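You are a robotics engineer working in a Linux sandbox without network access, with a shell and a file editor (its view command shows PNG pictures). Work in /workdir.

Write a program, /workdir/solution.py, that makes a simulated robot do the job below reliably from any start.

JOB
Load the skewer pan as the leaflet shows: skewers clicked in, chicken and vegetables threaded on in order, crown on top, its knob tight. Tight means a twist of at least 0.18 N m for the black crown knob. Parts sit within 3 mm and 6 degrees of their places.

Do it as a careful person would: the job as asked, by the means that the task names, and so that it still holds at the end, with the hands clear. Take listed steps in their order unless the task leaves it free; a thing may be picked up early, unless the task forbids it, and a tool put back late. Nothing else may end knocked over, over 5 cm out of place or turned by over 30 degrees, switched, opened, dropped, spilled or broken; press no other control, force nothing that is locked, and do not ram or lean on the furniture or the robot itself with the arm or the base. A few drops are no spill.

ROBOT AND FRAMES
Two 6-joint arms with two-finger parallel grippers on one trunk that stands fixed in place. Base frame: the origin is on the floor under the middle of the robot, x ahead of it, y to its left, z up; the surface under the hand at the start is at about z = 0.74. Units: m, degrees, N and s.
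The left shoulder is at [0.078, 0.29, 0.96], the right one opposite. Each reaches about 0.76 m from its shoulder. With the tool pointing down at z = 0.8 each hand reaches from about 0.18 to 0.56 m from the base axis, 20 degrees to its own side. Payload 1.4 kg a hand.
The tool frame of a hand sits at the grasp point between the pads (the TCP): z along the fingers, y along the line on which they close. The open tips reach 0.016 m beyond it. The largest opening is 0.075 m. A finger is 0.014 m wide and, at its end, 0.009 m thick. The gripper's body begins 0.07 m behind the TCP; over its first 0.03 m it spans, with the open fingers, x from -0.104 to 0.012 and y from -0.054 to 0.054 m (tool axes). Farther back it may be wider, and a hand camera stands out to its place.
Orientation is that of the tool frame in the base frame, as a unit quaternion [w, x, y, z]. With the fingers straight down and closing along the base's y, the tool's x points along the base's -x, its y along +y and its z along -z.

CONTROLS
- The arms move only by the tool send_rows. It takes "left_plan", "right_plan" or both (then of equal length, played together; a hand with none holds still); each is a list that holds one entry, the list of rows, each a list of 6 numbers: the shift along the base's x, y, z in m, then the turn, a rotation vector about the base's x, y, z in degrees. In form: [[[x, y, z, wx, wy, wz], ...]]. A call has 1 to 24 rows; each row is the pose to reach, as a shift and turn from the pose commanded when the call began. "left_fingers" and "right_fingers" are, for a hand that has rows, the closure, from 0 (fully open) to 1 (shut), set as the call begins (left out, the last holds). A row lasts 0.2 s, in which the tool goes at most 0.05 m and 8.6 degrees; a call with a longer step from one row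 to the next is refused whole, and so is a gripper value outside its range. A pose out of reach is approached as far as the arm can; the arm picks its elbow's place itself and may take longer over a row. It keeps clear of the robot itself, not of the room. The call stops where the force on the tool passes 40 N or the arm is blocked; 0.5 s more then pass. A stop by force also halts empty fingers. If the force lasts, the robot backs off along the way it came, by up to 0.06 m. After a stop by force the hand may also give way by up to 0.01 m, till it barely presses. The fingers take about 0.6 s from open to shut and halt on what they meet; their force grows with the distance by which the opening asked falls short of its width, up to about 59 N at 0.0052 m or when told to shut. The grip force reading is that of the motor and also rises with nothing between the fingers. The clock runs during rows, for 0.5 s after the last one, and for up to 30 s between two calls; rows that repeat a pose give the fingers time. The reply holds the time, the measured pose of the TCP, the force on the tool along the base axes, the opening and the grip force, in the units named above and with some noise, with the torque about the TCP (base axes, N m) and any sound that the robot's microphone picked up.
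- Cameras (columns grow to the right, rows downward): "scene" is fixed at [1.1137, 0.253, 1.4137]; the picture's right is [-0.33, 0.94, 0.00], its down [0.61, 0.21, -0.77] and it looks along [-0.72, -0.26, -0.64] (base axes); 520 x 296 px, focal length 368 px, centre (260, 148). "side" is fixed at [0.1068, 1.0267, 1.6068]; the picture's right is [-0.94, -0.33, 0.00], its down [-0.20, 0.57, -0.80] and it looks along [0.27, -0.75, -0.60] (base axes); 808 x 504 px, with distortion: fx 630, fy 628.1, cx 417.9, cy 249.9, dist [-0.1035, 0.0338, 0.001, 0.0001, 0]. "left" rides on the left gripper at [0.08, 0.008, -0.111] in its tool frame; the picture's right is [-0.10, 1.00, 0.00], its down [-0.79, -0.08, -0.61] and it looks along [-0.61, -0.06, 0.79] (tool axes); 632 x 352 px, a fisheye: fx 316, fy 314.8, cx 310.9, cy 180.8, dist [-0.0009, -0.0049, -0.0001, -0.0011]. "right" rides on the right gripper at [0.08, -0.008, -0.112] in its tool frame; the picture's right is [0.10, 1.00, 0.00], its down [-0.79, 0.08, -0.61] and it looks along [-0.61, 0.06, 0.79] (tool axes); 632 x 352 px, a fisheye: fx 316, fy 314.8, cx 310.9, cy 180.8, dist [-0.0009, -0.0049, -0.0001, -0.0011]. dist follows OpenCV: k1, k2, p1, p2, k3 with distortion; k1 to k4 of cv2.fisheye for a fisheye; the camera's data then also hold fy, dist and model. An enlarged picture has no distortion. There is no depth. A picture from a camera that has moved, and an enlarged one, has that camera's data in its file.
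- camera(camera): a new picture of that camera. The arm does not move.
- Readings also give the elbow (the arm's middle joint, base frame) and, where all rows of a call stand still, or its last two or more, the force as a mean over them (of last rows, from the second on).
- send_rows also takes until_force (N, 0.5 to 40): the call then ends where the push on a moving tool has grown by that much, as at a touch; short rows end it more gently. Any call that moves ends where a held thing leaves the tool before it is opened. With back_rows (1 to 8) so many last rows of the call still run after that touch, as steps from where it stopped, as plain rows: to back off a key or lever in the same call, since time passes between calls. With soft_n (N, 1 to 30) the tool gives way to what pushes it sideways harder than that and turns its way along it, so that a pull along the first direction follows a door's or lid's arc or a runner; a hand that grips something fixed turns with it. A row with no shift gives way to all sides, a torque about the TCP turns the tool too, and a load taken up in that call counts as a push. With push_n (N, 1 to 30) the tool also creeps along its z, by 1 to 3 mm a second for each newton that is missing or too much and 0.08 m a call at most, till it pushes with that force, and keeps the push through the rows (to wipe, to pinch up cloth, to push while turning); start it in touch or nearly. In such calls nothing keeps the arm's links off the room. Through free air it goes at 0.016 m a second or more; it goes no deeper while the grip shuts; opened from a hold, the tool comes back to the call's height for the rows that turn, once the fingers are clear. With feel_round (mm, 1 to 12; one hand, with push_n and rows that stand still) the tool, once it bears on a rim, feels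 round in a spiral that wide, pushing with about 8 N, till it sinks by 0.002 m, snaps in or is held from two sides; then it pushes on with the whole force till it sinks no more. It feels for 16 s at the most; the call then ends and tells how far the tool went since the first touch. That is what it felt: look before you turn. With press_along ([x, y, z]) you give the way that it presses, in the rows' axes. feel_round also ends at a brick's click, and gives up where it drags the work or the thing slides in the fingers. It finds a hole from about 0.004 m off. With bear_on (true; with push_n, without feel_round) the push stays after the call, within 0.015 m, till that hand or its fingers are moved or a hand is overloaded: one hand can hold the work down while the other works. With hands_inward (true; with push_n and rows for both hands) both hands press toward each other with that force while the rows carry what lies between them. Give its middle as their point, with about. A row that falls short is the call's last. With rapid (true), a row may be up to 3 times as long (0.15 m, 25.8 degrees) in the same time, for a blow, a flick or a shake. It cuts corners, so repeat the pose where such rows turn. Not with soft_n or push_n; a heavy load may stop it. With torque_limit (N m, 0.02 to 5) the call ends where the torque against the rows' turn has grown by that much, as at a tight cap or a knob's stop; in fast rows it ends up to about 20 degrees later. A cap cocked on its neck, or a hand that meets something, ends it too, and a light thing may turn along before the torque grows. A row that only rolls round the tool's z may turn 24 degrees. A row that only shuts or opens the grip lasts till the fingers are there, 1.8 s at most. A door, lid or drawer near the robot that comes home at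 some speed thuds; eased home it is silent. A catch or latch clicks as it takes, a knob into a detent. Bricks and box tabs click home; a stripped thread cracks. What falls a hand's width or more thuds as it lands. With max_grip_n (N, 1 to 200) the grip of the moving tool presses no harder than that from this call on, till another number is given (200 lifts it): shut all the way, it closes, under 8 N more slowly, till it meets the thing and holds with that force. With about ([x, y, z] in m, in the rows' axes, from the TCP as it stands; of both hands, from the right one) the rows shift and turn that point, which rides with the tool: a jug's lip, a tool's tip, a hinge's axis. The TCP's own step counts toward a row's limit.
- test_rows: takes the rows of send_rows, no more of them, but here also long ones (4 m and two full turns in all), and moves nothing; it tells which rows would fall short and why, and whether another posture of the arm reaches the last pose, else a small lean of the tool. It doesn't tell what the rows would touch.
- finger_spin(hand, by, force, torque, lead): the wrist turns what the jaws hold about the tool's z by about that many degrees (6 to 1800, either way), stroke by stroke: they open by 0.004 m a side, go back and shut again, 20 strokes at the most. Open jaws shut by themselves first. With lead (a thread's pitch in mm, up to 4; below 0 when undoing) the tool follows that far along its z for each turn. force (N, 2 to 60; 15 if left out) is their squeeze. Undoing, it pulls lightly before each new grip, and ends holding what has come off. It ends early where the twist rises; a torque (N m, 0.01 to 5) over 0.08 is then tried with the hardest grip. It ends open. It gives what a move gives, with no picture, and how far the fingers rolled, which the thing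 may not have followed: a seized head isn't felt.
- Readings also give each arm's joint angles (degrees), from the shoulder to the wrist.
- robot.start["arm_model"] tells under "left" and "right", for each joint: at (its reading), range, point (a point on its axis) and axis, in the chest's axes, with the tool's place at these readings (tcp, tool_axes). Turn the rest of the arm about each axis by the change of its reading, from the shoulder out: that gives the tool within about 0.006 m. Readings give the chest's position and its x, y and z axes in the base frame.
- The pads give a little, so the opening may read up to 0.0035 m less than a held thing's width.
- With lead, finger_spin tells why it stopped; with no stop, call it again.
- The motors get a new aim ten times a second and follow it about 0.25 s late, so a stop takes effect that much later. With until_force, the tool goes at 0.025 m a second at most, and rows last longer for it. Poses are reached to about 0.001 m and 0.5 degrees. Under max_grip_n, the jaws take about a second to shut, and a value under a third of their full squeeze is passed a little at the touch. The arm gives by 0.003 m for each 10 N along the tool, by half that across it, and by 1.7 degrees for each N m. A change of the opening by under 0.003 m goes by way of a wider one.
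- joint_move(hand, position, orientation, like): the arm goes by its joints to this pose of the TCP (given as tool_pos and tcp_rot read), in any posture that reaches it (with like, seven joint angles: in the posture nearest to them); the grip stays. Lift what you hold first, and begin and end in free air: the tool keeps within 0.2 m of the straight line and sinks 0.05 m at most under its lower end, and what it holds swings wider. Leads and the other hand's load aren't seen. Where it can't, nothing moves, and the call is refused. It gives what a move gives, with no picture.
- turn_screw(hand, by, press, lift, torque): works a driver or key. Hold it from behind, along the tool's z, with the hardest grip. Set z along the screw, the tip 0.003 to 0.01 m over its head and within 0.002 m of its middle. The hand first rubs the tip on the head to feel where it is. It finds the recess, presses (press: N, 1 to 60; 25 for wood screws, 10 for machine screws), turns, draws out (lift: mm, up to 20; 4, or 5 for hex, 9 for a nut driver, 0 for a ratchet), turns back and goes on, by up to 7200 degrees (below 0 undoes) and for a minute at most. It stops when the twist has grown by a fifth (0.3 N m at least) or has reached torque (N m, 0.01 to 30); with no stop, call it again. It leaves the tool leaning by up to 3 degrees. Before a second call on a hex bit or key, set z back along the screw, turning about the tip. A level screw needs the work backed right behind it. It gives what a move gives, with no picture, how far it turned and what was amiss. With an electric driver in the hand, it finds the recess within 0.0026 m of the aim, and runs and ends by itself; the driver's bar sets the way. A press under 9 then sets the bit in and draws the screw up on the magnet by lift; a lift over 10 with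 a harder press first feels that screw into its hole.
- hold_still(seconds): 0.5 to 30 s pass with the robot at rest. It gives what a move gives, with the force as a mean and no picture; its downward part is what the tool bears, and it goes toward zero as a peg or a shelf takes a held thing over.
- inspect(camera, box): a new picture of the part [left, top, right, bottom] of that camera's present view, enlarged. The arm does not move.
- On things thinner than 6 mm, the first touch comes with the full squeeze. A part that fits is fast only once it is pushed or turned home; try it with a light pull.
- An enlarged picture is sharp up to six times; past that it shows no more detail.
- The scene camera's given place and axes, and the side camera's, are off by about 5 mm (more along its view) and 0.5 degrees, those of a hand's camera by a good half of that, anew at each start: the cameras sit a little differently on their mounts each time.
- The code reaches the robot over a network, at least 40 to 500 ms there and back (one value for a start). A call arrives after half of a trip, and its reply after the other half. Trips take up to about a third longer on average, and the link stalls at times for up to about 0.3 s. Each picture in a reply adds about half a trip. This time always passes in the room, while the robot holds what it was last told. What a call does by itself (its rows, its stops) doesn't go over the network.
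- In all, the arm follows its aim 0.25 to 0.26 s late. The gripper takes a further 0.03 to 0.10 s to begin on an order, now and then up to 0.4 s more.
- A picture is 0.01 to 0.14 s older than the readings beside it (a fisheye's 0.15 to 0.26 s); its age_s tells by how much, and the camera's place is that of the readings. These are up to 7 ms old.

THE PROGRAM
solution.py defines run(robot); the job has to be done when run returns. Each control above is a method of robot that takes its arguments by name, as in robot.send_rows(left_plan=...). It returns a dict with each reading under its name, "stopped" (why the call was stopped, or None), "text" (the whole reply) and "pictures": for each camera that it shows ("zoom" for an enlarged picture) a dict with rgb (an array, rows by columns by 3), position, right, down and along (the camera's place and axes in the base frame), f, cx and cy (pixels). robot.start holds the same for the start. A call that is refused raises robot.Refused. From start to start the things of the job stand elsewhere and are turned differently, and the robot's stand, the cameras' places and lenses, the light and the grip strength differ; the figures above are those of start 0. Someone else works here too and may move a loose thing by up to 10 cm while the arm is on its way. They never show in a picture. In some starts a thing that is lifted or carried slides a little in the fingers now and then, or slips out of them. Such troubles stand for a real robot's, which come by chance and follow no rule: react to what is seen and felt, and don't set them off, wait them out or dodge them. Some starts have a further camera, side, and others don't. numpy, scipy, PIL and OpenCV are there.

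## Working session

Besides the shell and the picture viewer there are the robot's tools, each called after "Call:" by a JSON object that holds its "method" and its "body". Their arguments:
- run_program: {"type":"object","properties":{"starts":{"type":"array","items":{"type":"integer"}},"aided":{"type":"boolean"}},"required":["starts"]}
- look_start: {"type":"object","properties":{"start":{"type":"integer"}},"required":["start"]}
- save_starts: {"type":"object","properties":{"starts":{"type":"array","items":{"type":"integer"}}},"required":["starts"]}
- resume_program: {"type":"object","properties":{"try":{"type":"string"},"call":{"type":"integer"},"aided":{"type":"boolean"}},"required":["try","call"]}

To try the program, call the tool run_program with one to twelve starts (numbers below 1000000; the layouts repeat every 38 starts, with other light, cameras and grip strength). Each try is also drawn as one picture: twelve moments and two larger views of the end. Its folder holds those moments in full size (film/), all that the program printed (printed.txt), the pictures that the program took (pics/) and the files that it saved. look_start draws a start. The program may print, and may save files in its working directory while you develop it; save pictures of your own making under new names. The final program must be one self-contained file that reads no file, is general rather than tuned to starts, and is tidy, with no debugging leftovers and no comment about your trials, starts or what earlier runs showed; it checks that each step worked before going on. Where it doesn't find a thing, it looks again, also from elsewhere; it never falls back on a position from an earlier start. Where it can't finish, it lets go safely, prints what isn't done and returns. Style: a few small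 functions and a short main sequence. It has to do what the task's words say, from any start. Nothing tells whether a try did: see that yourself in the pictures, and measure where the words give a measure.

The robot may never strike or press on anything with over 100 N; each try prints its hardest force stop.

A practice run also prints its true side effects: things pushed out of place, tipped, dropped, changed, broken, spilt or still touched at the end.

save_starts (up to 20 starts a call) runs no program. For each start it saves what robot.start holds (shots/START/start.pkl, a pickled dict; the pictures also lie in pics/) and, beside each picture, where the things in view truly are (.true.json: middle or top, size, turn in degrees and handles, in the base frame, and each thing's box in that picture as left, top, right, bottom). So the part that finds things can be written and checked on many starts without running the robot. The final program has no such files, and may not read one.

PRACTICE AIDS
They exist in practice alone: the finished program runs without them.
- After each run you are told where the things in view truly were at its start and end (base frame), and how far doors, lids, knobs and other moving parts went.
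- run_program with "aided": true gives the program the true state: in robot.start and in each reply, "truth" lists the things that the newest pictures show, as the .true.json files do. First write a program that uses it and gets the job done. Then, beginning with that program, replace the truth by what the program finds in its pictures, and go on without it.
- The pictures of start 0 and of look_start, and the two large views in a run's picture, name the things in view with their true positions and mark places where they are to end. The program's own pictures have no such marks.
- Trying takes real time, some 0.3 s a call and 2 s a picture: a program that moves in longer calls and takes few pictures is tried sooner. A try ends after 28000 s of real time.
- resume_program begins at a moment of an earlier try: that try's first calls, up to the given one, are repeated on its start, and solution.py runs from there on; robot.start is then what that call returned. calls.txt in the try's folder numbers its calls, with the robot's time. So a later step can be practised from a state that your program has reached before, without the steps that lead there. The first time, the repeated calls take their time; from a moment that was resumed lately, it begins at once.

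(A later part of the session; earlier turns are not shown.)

```bash
cd /workdir; ls; cat mk.sh; wc -l src/*.py
```

```text
a.log
b.log
bm.py
bm2.py
cls0.py
cls1.py
cls2.py
ctx.sh
dev.py
e1.py
e2.py
e3.py
e4.py
e5.py
e6.py
e7.py
e8.py
ed.py
exp.py
exp2.py
exp3.py
exp4.py
exp_fr.py
exp_hard.py
food.pkl
g3.py
g4.py
g5.py
g6.py
k4.py
k5.py
k6.py
k7.py
k8.py
kd.pkl
lg.sh
mk.sh
mkset.py
mont.py
mv.py
o.py
o1.txt
o2.txt
old
old_arm.py
old_vis.py
p1.py
pics
q1.py
q2.py
reach.py
rim1.py
rim2.py
rim3.py
runs
s1.py
s2.py
s3.py
s4.py
s5.py
s6.py
s7.py
setA.pkl
setB.pkl
shots
simplan.py
solution.py
src
src_029
src_040
src_044
src_046
st1.py
st2.py
start0
sub.py
t1.py
t_17.py
t_ch.py
t_hard.py
t_hard2.py
t_pm.py
tm.py
#!/bin/bash
cd /workdir; cat src/[a-z]_*.py src/dbg.py ${1:-exp.py} > solution.py; python -c "import ast;ast.parse(open('solution.py').read())"
   90 src/a_base.py
  133 src/b_view.py
  222 src/c_arm.py
  182 src/d_shapes.py
   80 src/dbg.py
   96 src/e_find.py
  161 src/f_search.py
  308 src/g_plan.py
  300 src/h_move.py
  132 src/i_survey.py
  309 src/j_steps.py
 2013 total
```

```bash
cd /workdir; cat src/a_base.py src/b_view.py src/c_arm.py src/dbg.py
```

```text
"""Loads the skewer pan: skewers, four layers of food, crown and knob."""
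import re
from collections import Counter
from copy import copy
from functools import lru_cache
from itertools import islice, product, takewhile

import cv2
import numpy as np
from scipy.spatial import Delaunay
from scipy.spatial.transform import Rotation

UP = np.array([0.0, 0.0, 1.0])
FLAT = np.array([1.0, 1.0, 0.0])
TABLE = 0.74
# Front face, underside and top of the beam that carries the arms.
BEAM = (0.14, 0.8, 0.86)


class Trouble(Exception):
    """A step did not work."""


# ---------------------------------------------------------------- geometry

def turn(vector):
    """Rotation matrix of a rotation vector in radians."""
    return cv2.Rodrigues(np.asarray(vector, float))[0]


def turn_of(matrix):
    """Rotation vector in radians of a rotation matrix."""
    return Rotation.from_matrix(matrix).as_rotvec()


def spin(degrees):
    """Rotation about the vertical."""
    return turn(UP * np.radians(degrees))


def length(vector):
    return np.linalg.norm(vector, axis=-1)


def unit(vector):
    return vector / (length(vector)[..., None] + 1e-12)


def bearing(vector):
    return np.degrees(np.arctan2(vector[1], vector[0]))


def towards(degrees):
    """Level unit vectors at these bearings."""
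    angle = np.radians(degrees)
    return np.stack([np.cos(angle), np.sin(angle), 0 * angle], -1)


def fan(lengths, bearings):
    """Level vectors of all these lengths at all these bearings."""
    return (lengths[:, None, None] * towards(bearings)).reshape(-1, 3)


def at_height(point, height):
    return point * FLAT + height * UP


def attitude(heading, lean):
    """Tool axes with the fingers down, leaning towards the heading; the camera is behind them."""
    return spin(heading) @ turn([0, np.radians(180 - lean), 0])


def swung(axis, pos, rot, degrees):
    """A pose turned about the vertical through a point."""
    return axis + spin(degrees) @ (pos - axis), spin(degrees) @ rot


def lean_of(rot):
    return np.degrees(np.arcsin(-rot[2, 0]))


def way_out(rot):
    """The step of unit height by which a hand leaves its work: up, or backwards if it leans in."""
    return UP if lean_of(rot) > -1 else rot[:, 2] / rot[2, 2]


def slopes_of(function, x, step=1e-5):
    """A function's value and its numerical Jacobian, the parameters along the last axis."""
    value = function(x)
    return value, np.stack([(function(x + step * way) - value) / step for way in np.eye(len(x))], -1)


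# ---------------------------------------------------------------- pictures

def sample(image, pixels):
    """Interpolated image values; zero outside."""
    flat = pixels.reshape(-1, 2).astype(np.float32)
    padded = np.resize(flat, (-(-len(flat) // 1024), 1024, 2))
    values = cv2.remap(image, padded, None, cv2.INTER_LINEAR)
    return values.reshape(-1, *image.shape[2:])[:len(flat)].reshape(*pixels.shape[:-1], *image.shape[2:])


class View:
    """A hand camera's picture. Its axes are the columns right, down and along."""

    def __init__(self, picture, pos, axes):
        self.rgb, self.pos, self.axes = np.asarray(picture["rgb"]), pos, axes
        self.f = np.array([picture["f"], picture.get("fy", picture["f"])])
        self.centre = np.array([picture["cx"], picture["cy"]]) - 0.5
        self.fisheye = [*picture["dist"][::-1], 1] if picture.get("model") == "fisheye" else None
        self.clear = np.pad(np.ones(np.array(self.rgb.shape[:2]) - 6, np.float32), 3)
        self.gradients = {}

    def project(self, local):
        if self.fisheye is None:
            return local[..., :2] / np.maximum(local[..., 2:], 1e-3) * self.f + self.centre
        angle = np.arctan2(length(local[..., :2]), local[..., 2])[..., None]
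        return unit(local[..., :2]) * angle * np.polyval(self.fisheye, angle ** 2) * self.f + self.centre

    def pixels(self, points):
        return self.project((points - self.pos) @ self.axes)

    def point(self, pixels, height):
        """Where the pixels' rays meet a level plane."""
        flat = (np.asarray(pixels, float) - self.centre) / self.f
        off = length(flat)[..., None] + 1e-9
        depth = 1 + 0 * off if self.fisheye is None else off / np.tan(off / np.polyval(self.fisheye, off ** 2))
        rays = unit(np.concatenate([flat, depth], -1)) @ self.axes.T
        return self.pos + rays * (height - self.pos[2]) / np.minimum(rays[..., 2:], -1e-3)

    def shows(self, point):
        return sample(self.clear, self.pixels(point[None]))[0] > 0.5

    def hide(self, corners):
        """Leave out the part of the picture that a convex body covers."""
        share = np.linspace(0, 1, 6)[:, None, None, None]
        pixels = self.pixels(corners * share + corners[:, None] * (1 - share)).reshape(-1, 2)
        cv2.fillConvexPoly(self.clear, cv2.convexHull(np.clip(pixels, -9999, 9999).astype(np.int32)), 0)

    def outline(self, edges):
        """Pixels and normals of edge samples, each a point and a tangent."""
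        pixels = self.pixels(edges[..., 0, :])
        way = self.pixels(edges[..., 0, :] + 1e-4 * edges[..., 1, :]) - pixels
        return pixels, unit(way[..., ::-1] * [1, -1])

    def contrast(self, pixels, normals, blur):
        """Between 0 and 1: how clearly the colour changes across each normal and not along the edge."""
        if blur not in self.gradients:
            soft = cv2.GaussianBlur(np.sqrt(self.rgb.astype(np.float32) * 128), (0, 0), blur)
            self.gradients[blur] = [cv2.Sobel(soft, -1, dx, 1 - dx) * np.float32(0.2 * np.hypot(blur, 1))
                                    for dx in (1, 0)]
        gx, gy = (sample(image, pixels) for image in self.gradients[blur])
        nx, ny = normals[..., :1].astype(np.float32), normals[..., 1:].astype(np.float32)
        across = np.maximum(length(gx * nx + gy * ny) - length(gy * nx - gx * ny), 0)
        return across / (across + 10) * sample(self.clear, pixels)

    def nearest_edges(self, pixels, normals, reach):
        """For each sample the distance along its normal to the best edge within reach, and a weight."""
        offsets = np.linspace(-reach, reach, 25)
        found = self.contrast(pixels[:, None] + offsets[:, None] * normals[:, None], normals[:, None],
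                              max(0.8, round(reach / 5)))
        middle = found[:, 1:-1]
        peaks = np.where((middle >= found[:, :-2]) & (middle > found[:, 2:]), middle, 0)
        rows, best = np.arange(len(pixels)), np.argmax(peaks * np.exp(-(offsets[1:-1] / reach) ** 2), 1)
        a, b, c = (found[rows, best + k] for k in range(3))
        offset = offsets[best + 1] + reach / 24 * np.clip((a - c) / np.minimum(a - 2 * b + c, -1e-6), -1, 1)
        return offset, np.clip(peaks[rows, best] / 0.3 - 0.3, 0, 1) * (sample(self.clear, pixels) > 0.5)


def fit(view, shape, place, mean, cov, detail=0.00025):
    """Kalman update of parameters by the edges of a shape.

    place(x) gives the shape's position and axes in the view's frame, shape(eye) its edge samples as seen from
    there, which are good to about detail. Returns the parameters, their covariance and the share of the visible outline that lies on edges.
    """
    def outline(x):
        pos, rot = place(x)
        edges = shape((view.pos - pos) @ rot)
        pixels, normals = view.outline(edges @ rot.T + [pos, 0 * pos])
        return pixels, normals, slopes_of(lambda y: view.pixels(edges[:, 0] @ place(y)[1].T + place(y)[0]), x)[1]

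    x, prior = mean, np.linalg.inv(cov)
    pixels, normals, slopes = outline(x)
    grain = max(0.6, detail * view.f[0] / length(place(x)[0] - view.pos))
    seen = sample(view.clear, pixels) > 0.5
    if seen.sum() < 12:
        return mean, cov, 0.0
    shift = slopes[seen].mean(0)
    spread = shift @ cov @ shift.T + np.eye(2)
    far = min(3 * np.sqrt(spread.max()), 60 * grain)
    grid = np.mgrid[-far:far:2.5 * grain, -far:far:2.5 * grain].reshape(2, -1).T
    odds = np.sum(grid @ np.linalg.inv(spread) * grid, 1)
    score = view.contrast(pixels + grid[odds < 12, None], normals, round(2.5 * grain)).mean(1)
    x = x + cov @ shift.T @ np.linalg.solve(spread, grid[odds < 12][np.argmax(score * (1 - 0.015 * odds[odds < 12]))])
    for reach in np.array([12, 9, 6, 4, 3, 3]) * grain:
        pixels, normals, slopes = outline(x)
        offset, weight = view.nearest_edges(pixels, normals, reach)
        slopes, step = np.einsum("nk,nkp->np", normals, slopes), 0 * x
        for _ in range(5):
            trust = weight / (1 + (4 * (offset - slopes @ step) / reach) ** 2) / (2 * grain) ** 2
            known = prior + slopes.T * trust @ slopes
            step = np.linalg.solve(known, slopes.T @ (trust * offset) + prior @ (mean - x))
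        x = x + step
    hits = np.sum(weight * (np.abs(offset - slopes @ step) < 1.3 * grain))
    return x, np.linalg.inv(known), hits / max(sample(view.clear, pixels).sum(), 25)


def ring(centre, radius, count, first=0.0, last=360.0):
    """Edge samples of a level arc."""
    out = towards(first + (last - first) * (np.arange(count) + 0.5) / count)
    return np.stack([centre + radius * out, np.cross(UP, out)], 1)


def line(first, last, count):
    first, last = np.array(first, float), np.array(last, float)
    share = (np.arange(count)[:, None] + 0.5) / count
    return np.stack([first + share * (last - first), 0 * share + unit(last - first)], 1)


def flanks(eye, axis, profile, count):
    """Edge samples of both sides of an upright rod or cone; profile is two pairs of radius and height."""
    side = unit(np.cross(UP, axis - eye))
    return np.vstack([line(*[axis + way * r * side + z * UP for r, z in profile], count) for way in (-1, 1)])


# ---------------------------------------------------------------- arms

JOINTS = [0, 1, 3, 4, 5, 6]
FRICTION = np.array([0.38, 1.35, 1.05, 1.2, 1.0, 0.8])
BACKLASH = np.array([0.18, 0.08, 0.05, 0.12, 0.17, 0.2])
STIFFNESS = np.radians([80, 80, 80, 10, 10, 10])
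SLACK = np.array([0.5, 0, 0, 0, 1, 1])
OPENING, PADS = 0.075, 0.008


def finger(side, gap):
    """Corners of a finger in the tool frame, with a small margin."""
    corners = np.array([[0.005, -0.001, 0.021], [-0.005, -0.001, 0.021], [0.005, 0.006, 0.021],
                        [0.012, -0.001, -0.07], [0.012, 0.03, -0.055], [-0.06, -0.001, -0.06],
                        [-0.06, 0.02, -0.06], [0.012, 0.03, -0.07]])
    return (corners + [0, gap / 2, 0]) * [1, side, 1]


def eased(path):
    """The path without its first point, with a long last step drawn out."""
    shares = [0.6, 0.9] if np.abs(path[-1] - path[-2]).max() > 2.5 else []
    return path[1:-1] + [path[-2] + share * (path[-1] - path[-2]) for share in shares] + path[-1:]


class Arm:
    """One arm, with what has been learnt about how its true pose differs from its readings.

    state: joint offsets (6), shift of the base (3), shift and turn of the camera on its mount (6), and the
    pan's x, y and turn, which is the landmark for all of these.
    """

    def __init__(self, robot, side):
        self.robot, self.side, self.heard, self.held, self.grey = robot, side, [], None, None
        model, chest = robot.start["arm_model"][side], np.array(robot.start["chest position"])
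        self.axes, self.points = unit(np.array(model["axis"])[JOINTS]), np.array(model["point"])[JOINTS] + chest
        self.zero, self.limits = np.array(model["at"])[JOINTS], np.array(model["range"])[JOINTS].T
        self.zero_tool = np.array(model["tcp"]) + chest, Rotation.from_matrix(np.array(model["tool_axes"]).T).as_matrix()
        self.base = self.points[0] * FLAT
        self.note(robot.start)
        self.aim, self.way, self.skew, self.opening = self.q.copy(), np.zeros(6), np.zeros(6), OPENING
        self.friction, self.doubt, self.lag, self.calibrated = FRICTION.copy(), np.ones(6), np.zeros(6), False
        self.lens = picture = robot.start["pictures"][side]
        pos, rot, _ = self.forward(self.q)
        axes = Rotation.from_matrix(np.column_stack([picture[key] for key in ("right", "down", "along")]))
        self.mount = (np.array(picture["position"]) - pos) @ rot, rot.T @ axes.as_matrix()
        self.state = np.zeros(18)
        self.middle = self.solve(self.base * [1, 0.7, 0] + [0.32, 0, 0.92], attitude(0, 0))
        slopes = np.eye(18)
        slopes[6:9, :6] = -self.forward(self.middle)[2][:3] * np.pi / 180
        spread = [0.7, 1.2, 1.8, 2.5, 1.8, 2.5] + [0.004] * 3 + [0.002] * 3 + [0.006] * 3 + [0] * 3
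        self.cov = slopes * np.square(spread) @ slopes.T
        self.first_cov = self.cov.copy()

    def note(self, reply):
        self.reply = reply
        self.heard += re.findall("snap|pop", " ".join(re.findall("^heard.*", reply.get("text", ""), re.MULTILINE)))
        self.q = np.array(reply[self.side + "_joint angles"])[JOINTS]
        self.gap = reply[self.side + "_finger_gap"]

    def expect_pan(self, pos, rot, doubt):
        self.state[15:], self.cov[15:], self.cov[:, 15:] = [*pos[:2], bearing(rot[:, 0])], 0, 0
        self.cov[15:, 15:] = np.diag([doubt, doubt, 1 + 100 * doubt]) ** 2

    def forward(self, q):
        """Tool position, tool axes and Jacobian at joint angles q, as the readings have them."""
        rot, shift, axes, points = np.eye(3), np.zeros(3), [], []
        for axis, point, angle in zip(self.axes, self.points, np.radians(q - self.zero)):
            axes.append(rot @ axis)
            points.append(rot @ point + shift)
            step = turn(axis * angle)
            shift, rot = shift + rot @ (point - step @ point), rot @ step
        pos = rot @ self.zero_tool[0] + shift
        return pos, rot @ self.zero_tool[1], np.hstack([np.cross(axes, pos - points), axes]).T

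    def links(self):
        """Best guess of the true joint angles."""
        return self.q - BACKLASH * self.way + self.state[:6] + self.skew

    def pose(self, q=None):
        pos, rot, _ = self.forward(self.links() if q is None else q)
        return pos + self.state[6:9], rot

    def camera(self, state, q):
        pos, rot, _ = self.forward(q + state[:6])
        return pos + state[6:9] + rot @ (self.mount[0] + state[9:12]), rot @ turn(state[12:15]) @ self.mount[1]

    def solve(self, pos, rot, q=None, margin=6.0, bend=None):
        """True joint angles for a pose, or None if it is out of reach; the elbow keeps some bend."""
        q, limits = self.links() if q is None else q, self.limits + self.state[:6] + [[margin], [-margin]]
        limits[0, 2] = bend or 22 + 2 * margin
        for _ in range(16):
            at, axes, jacobian = self.forward(q)
            error = np.r_[pos - self.state[6:9] - at, turn_of(rot @ axes.T)]
            if np.abs(error).max() < 5e-5:
                return q
            step = np.degrees(np.linalg.solve(jacobian.T @ jacobian + 1e-6 * np.eye(6), jacobian.T @ error))
            q, last = np.clip(q + step * min(1, 25 / np.abs(step).max()), *limits), q
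            if np.abs(q - last).max() < 0.02 * min(25, np.abs(step).max()):
                break
        return None

    def send(self, aims, **options):
        """Play joint aims as rows, split up as the limits of a row and a call require."""
        rows, aims = [self.aim], list(aims)
        while aims:
            (p0, r0, _), (p1, r1, _) = self.forward(rows[-1]), self.forward(aims[0])
            if length(p1 - p0) > 0.049 or np.degrees(length(turn_of(r1 @ r0.T))) > 8.4:
                aims.insert(0, (rows[-1] + aims[0]) / 2)
            else:
                rows.append(aims.pop(0))
        for first in range(1, len(rows), 24):
            pos, rot, _ = self.forward(self.aim)
            poses = [self.forward(q) for q in rows[first:first + 24]]
            options[self.side + "_plan"] = [[[*(p - pos), *np.degrees(turn_of(r @ rot.T))] for p, r, _ in poses]]
            options[self.side + "_fingers"] = float(np.clip(1 - self.opening / OPENING, 0, 1))
            self.note(self.robot.send_rows(**options))
            self.aim = rows[first:first + 24][-1]
            if self.reply["stopped"]:
                self.resume()
                raise Trouble("the %s arm was stopped: %s" % (self.side, self.reply["stopped"]))
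            if "out of reach" in self.reply["text"]:
                self.doubt = np.full(6, 30.0)
                if length(self.forward(self.aim)[0] - self.forward(self.q)[0]) > 0.03 and "body" in self.reply["text"]:
                    self.resume()
                    raise Trouble("the %s arm is held back by the robot's body" % self.side)

    def resume(self):
        """Take up control again after a move that the robot has steered or ended by itself."""
        self.aim, self.doubt = self.q.copy(), np.full(6, 30.0)

    def lead(self, q):
        """How far each motor's aim must be ahead of its reading to keep it moving; more under a load."""
        load = 1 + np.array([0, 2.2, 0, 0, 0, 0]) * (length((self.forward(q)[0] - self.base) * FLAT) - 0.45)
        return self.friction * load * self.way

    def follow(self, path, push=0.0, free=True, **options):
        """Pass through true joint angles, pushing down with a force; a free move teaches the friction."""
        aims, at, aim, run = [], self.links(), self.aim, np.zeros(6)
        self.lag = self.lag * (not free)
        for q in path:
            moves = ((q - at) * self.way > 0.02) | (np.abs(q - at) > 0.12)
            way = np.where(moves, np.sign(q - at), self.way)
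            run = run * (way == self.way) + np.abs(q - at) * moves
            self.way, at = way, np.where(moves, q, at)
            wanted = at - self.state[:6] - self.skew + BACKLASH * way + self.lead(q) + self.lag
            aim = np.where(moves | (not free), wanted, aim)
            aims.append(aim - push * self.forward(q)[2][2] / STIFFNESS)
        before = self.q
        self.send(aims + aims[-1:], **options)
        if free:
            moved = (run > 0.5) & (np.abs(self.q - before) > 0.3) | (self.doubt > 5) & (run > 3)
            if np.abs((self.aim - self.q - self.lead(self.q)) * moved).max() > 2:
                trace_arm(self, "LATE %s" % ((self.aim - self.q - self.lead(self.q)) * moved))
                self.send([self.aim] * 4)
            miss = (self.aim - self.q - self.lead(self.q)) * moved
            gain = self.doubt / (self.doubt + 2)
            self.aim = self.aim - gain * miss
            self.friction += 0.12 * np.clip(miss * (1 - gain), -0.4, 0.4) * self.way
            self.doubt = self.doubt * (1 - gain * moved) + 0.06

    def swing(self, *stations):
        """Go through joint angles by the joints, slowing down at the end."""
        path = [self.links()]
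        for q in stations:
            count = int(np.abs(q - path[-1]).max() / 6.5) + 1
            path += list(np.linspace(path[-1], q, count + 1)[1:])
        self.skew = np.zeros(6)
        self.follow(eased(path))

    def straight(self, pos, rot, step=0.035, start=None):
        """Joint angles along a straight line."""
        q = self.links() if start is None else start
        p0, r0, _ = self.forward(q)
        p0, swing, path = p0 + self.state[6:9], turn_of(rot @ r0.T), []
        count = int(max(length(pos - p0) / step, np.degrees(length(swing)) / 6.5)) + 1
        for share in np.arange(1, count + 1) / count:
            q = self.solve(p0 + (pos - p0) * share, turn(swing * share) @ r0, q, margin=0.0)
            if q is None:
                raise Trouble("the %s arm does not reach %s" % (self.side, np.round(pos, 2)))
            path.append(q)
        return path

    def go(self, pos, rot, step=0.035, **options):
        self.follow(eased([self.links()] + self.straight(pos, rot, step)), **options)

    def lower(self, pos, rot):
        """Come down on a pose, each time in the same way, and learn by how much the joints then fall short."""
        *path, top = self.straight(pos + way_out(rot) * 0.02, rot)
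        path += [top - SLACK, top] + self.straight(pos, rot, 0.0042, top)
        self.follow(path, free=False)
        self.lag = np.clip(self.lag + 0.6 * (path[-1] - self.links()), -1, 1)

    def grip(self, opening, **options):
        self.opening = opening
        self.send([self.aim], **options)

    def view(self, picture):
        view = View(picture, *self.camera(self.state, self.links() - self.state[:6]))
        pos, rot = self.pose()
        body = np.array([[x, y, z] for x in (-0.06, 0.014) for y in (-0.055, 0.055) for z in (-0.064, -0.1)])
        for corners in finger(1, self.gap), finger(-1, self.gap), body:
            view.hide(corners @ rot.T + pos)
        for height in BEAM[1:]:
            if view.pos[2] > height:
                view.clear *= view.point(np.indices(view.clear.shape[::-1]).T, height)[..., 0] > BEAM[0] + 0.027
        return view

    def box(self, point, radius):
        """The part of the camera's picture that shows what lies within radius of a point."""
        whole = self.view(self.lens)
        size = np.array(whole.rgb.shape[1::-1])
        half = np.clip(radius * whole.f[0] / length(point - whole.pos), 50, size[1] / 2)
        middle = np.clip(whole.pixels(point), half, size - half)
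        return [int(value) for value in (*(middle - half), *(middle + half))]

    def look(self, point=None, radius=0.03):
        """A new picture; given a point, an enlarged one of what lies within radius of it."""
        if point is None:
            return self.view(self.robot.camera(camera=self.side)["pictures"][self.side])
        return self.view(self.robot.inspect(camera=self.side, box=self.box(point, radius))["pictures"]["zoom"])

# ---- dev only
import pickle,os
np.set_printoptions(suppress=True,linewidth=220,precision=1,floatmode='fixed')
_N=[0]
def overlay(view,shape,pos,rot,im=None,col=(0,255,0)):
    sc=2 if view.fisheye is not None else 1
    if im is None:
        im=cv2.resize(view.rgb[:,:,::-1],None,fx=sc,fy=sc,interpolation=cv2.INTER_CUBIC)
        m=cv2.resize(view.clear,None,fx=sc,fy=sc,interpolation=cv2.INTER_NEAREST)<.5;im[m]=(im[m]*[1,.75,.75]).astype(np.uint8)
    px=view.pixels(shape((view.pos-pos)@rot)[:,0]@rot.T+pos)
    for u,v in np.clip((px+.5)*sc-.5,-99,1999): cv2.circle(im,(int(u*16),int(v*16)),18,col,-1,cv2.LINE_AA,4)
    return im
def trace(tag,view,shape,pos,rot,support):
    _N[0]+=1;im=overlay(view,shape,pos,rot);cv2.putText(im,'%d %s %.2f'%(_N[0],tag,support),(5,25),0,.8,(0,255,255),2)
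    cv2.imwrite(OUT+'t%03d_%s.jpg'%(_N[0],tag),im,[cv2.IMWRITE_JPEG_QUALITY,85])
    print('  [%d]'%_N[0],tag,'%.2f'%support,pos*1000,np.degrees(turn_of(rot)))
OUT=''
def show(A,tag='',p=None,R=None):
    r=A.reply;h=A.side;a,b=A.pose()
    print(tag,'t',r['clock'],*(['err',(a-p)*1000] if p is not None else ['p',a*1000]),*([np.degrees(turn_of(b@R.T))] if R is not None else []),'F',r[h+'_wrist_force'],'gap',A.gap,sounds(r))
def sounds(r): return [l for l in r['text'].split('\n') if l.strip() and not l.startswith(('left_','right_','clock','chest','truth','taken','stops so far','left joints','right joints')) and 'cx and cy' not in l and 'picture' not in l and 'pics/' not in l]
def things(r,name): return [t for t in r.get('truth',[]) if name in t['name']]
def pan_truth(r):
    pan=things(r,'pan')[0];y=np.radians(pan['yaw']);return np.array([*(np.array(pan['centre'][:2])-0.0335*np.array([np.cos(y),np.sin(y)])),0.74]),pan['yaw']
LOG=[]
class Spy:
    n=0
    def __init__(s,robot): s.r=robot;s.start=robot.start;s.Refused=robot.Refused;s.last=robot.start;Spy.me=s
    def __getattr__(s,k):
        f=getattr(s.r,k)
        def g(**kw):
            r=f(**kw);Spy.n+=1
            if r.get('truth'): s.last=r;TRUE.update({(t['name'],round(t['centre'][0],2),round(t['centre'][1],2)):t for t in r['truth']})
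            if sounds(r): print('   SOUND',Spy.n,sounds(r))
            return r
        return g
_look=Arm.look
def _look2(s,*a,**k):
    v=_look(s,*a,**k);v.n=Spy.n;LOG.append(dict(n=Spy.n,zoom=bool(a),side=s.side,pos=v.pos,axes=v.axes,tool=s.pose(),gap=s.gap,q=s.links(),state=s.state.copy(),cov=s.cov.copy(),truth=Spy.me.last.get('truth')))
    pickle.dump(LOG,open(OUT+'views.pkl','wb'));return v
Arm.look=_look2
def trace_arm(A,tag,p=None,R=None): show(A,'  '+tag,p,R)
def trace_hold(A,seat):
    p,r=A.pose();print('  hold t',A.reply['clock'],'off',offset(A,seat)*1000,'tilt',(r@A.held.rot[:,2])[:2]*57.3,'in hand',A.held.pos*1000,'F',A.reply[A.side+'_wrist_force'],'gap',A.gap)
def true_parts(robot):
    """Parts from the start's truth (aided experiments)."""
    T=robot.start['truth'];out=[]
    for t in T:
        c=np.array(t['centre']);k=t['name'].split()[0]
        if k in FOOD: out.append(Part(k,c-UP*.011))
        if 'crown' in t['name']: out.append(Part('crown',at_height(c-.0155*towards(t['yaw']+90),TABLE),spin(t['yaw'])))
    sk=[np.array(t['centre']) for t in T if 'steel' in t['name']]
    a,b=sorted(sk,key=lambda p:-p[1])[:2];out.append(Part('block',at_height(b,TABLE),spin(bearing(a-b)-90)))
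    out+=[Part('skewer',at_height(p,TABLE+BLOCK_TOP)) for p in (a,b,2*b-a)]
    return out
def calib(job,A,robot):
    robot.camera(camera='scene');c,yaw=pan_truth(robot.last)
    A.state[15:]=[*c[:2],yaw];A.cov[15:,15:]=np.diag([.01,.01,3])**2
    rad=bearing(c-A.base)
    for h,l,z in ((0,10,1.0),(-45,0,.97),(-15,30,1.0),(45,0,.97),(15,20,1.08)):
        for more in range(0,40,5):
            p,r=viewpoint(A,c+UP*.03,attitude(rad+h,l+more),z);q=A.solve(p,r,A.middle)
            if q is not None and length((p-A.base)*FLAT)>.17: A.swing(q);ok=sight_pan(job, A, A.look());break
    print(ok,A.state[:6],A.state[6:12]*1000,np.degrees(A.state[12:15]),(A.state[15:17]-c[:2])*1000,A.state[17]-yaw)
def lh(r): return (round(np.degrees(np.arcsin(-r[2,0]))),round(bearing(-r[:,0]))) if r is not None else None
def trace_plan(tag,rots): print('plan',tag,[lh(r) for r in rots])
def trace_peaks(ch,shape,best): print('  peaks',getattr(getattr(shape,'__self__',0),'kind','pan'),[(np.round(ch.points[c][:2],2).tolist(),round(float(best[c]),2)) for c in ch.peaks(best,.15,3)])
def trace_tint(*t): print('  tint',np.array(t)*100)
def trace_parts(job):
    T=list(TRUE.values());out=[]
    for p in job.parts:
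        d=[length((np.array(t['centre'])-p.pos)*FLAT) for t in T if p.kind in t['name']]
        out.append('%s %.2f t%d %s'%(p.kind[:4],p.support,p.tilt(),'%d'%(min(d)*1000) if d else np.round(p.pos[:2]*1000)))
    print('PARTS',len(out),out)
    pickle.dump(dict(parts=[(p.kind,p.pos,p.rot,p.support) for p in job.parts],states=(job.left.state,job.right.state)),open(OUT+'survey%d.pkl'%(1+sum(f.startswith('survey') for f in os.listdir(OUT or '.'))),'wb'))
TRUE={}
_print=print
def print(*a):
    with open(OUT+'log.txt','a') as f: _print(*a,file=f)
```

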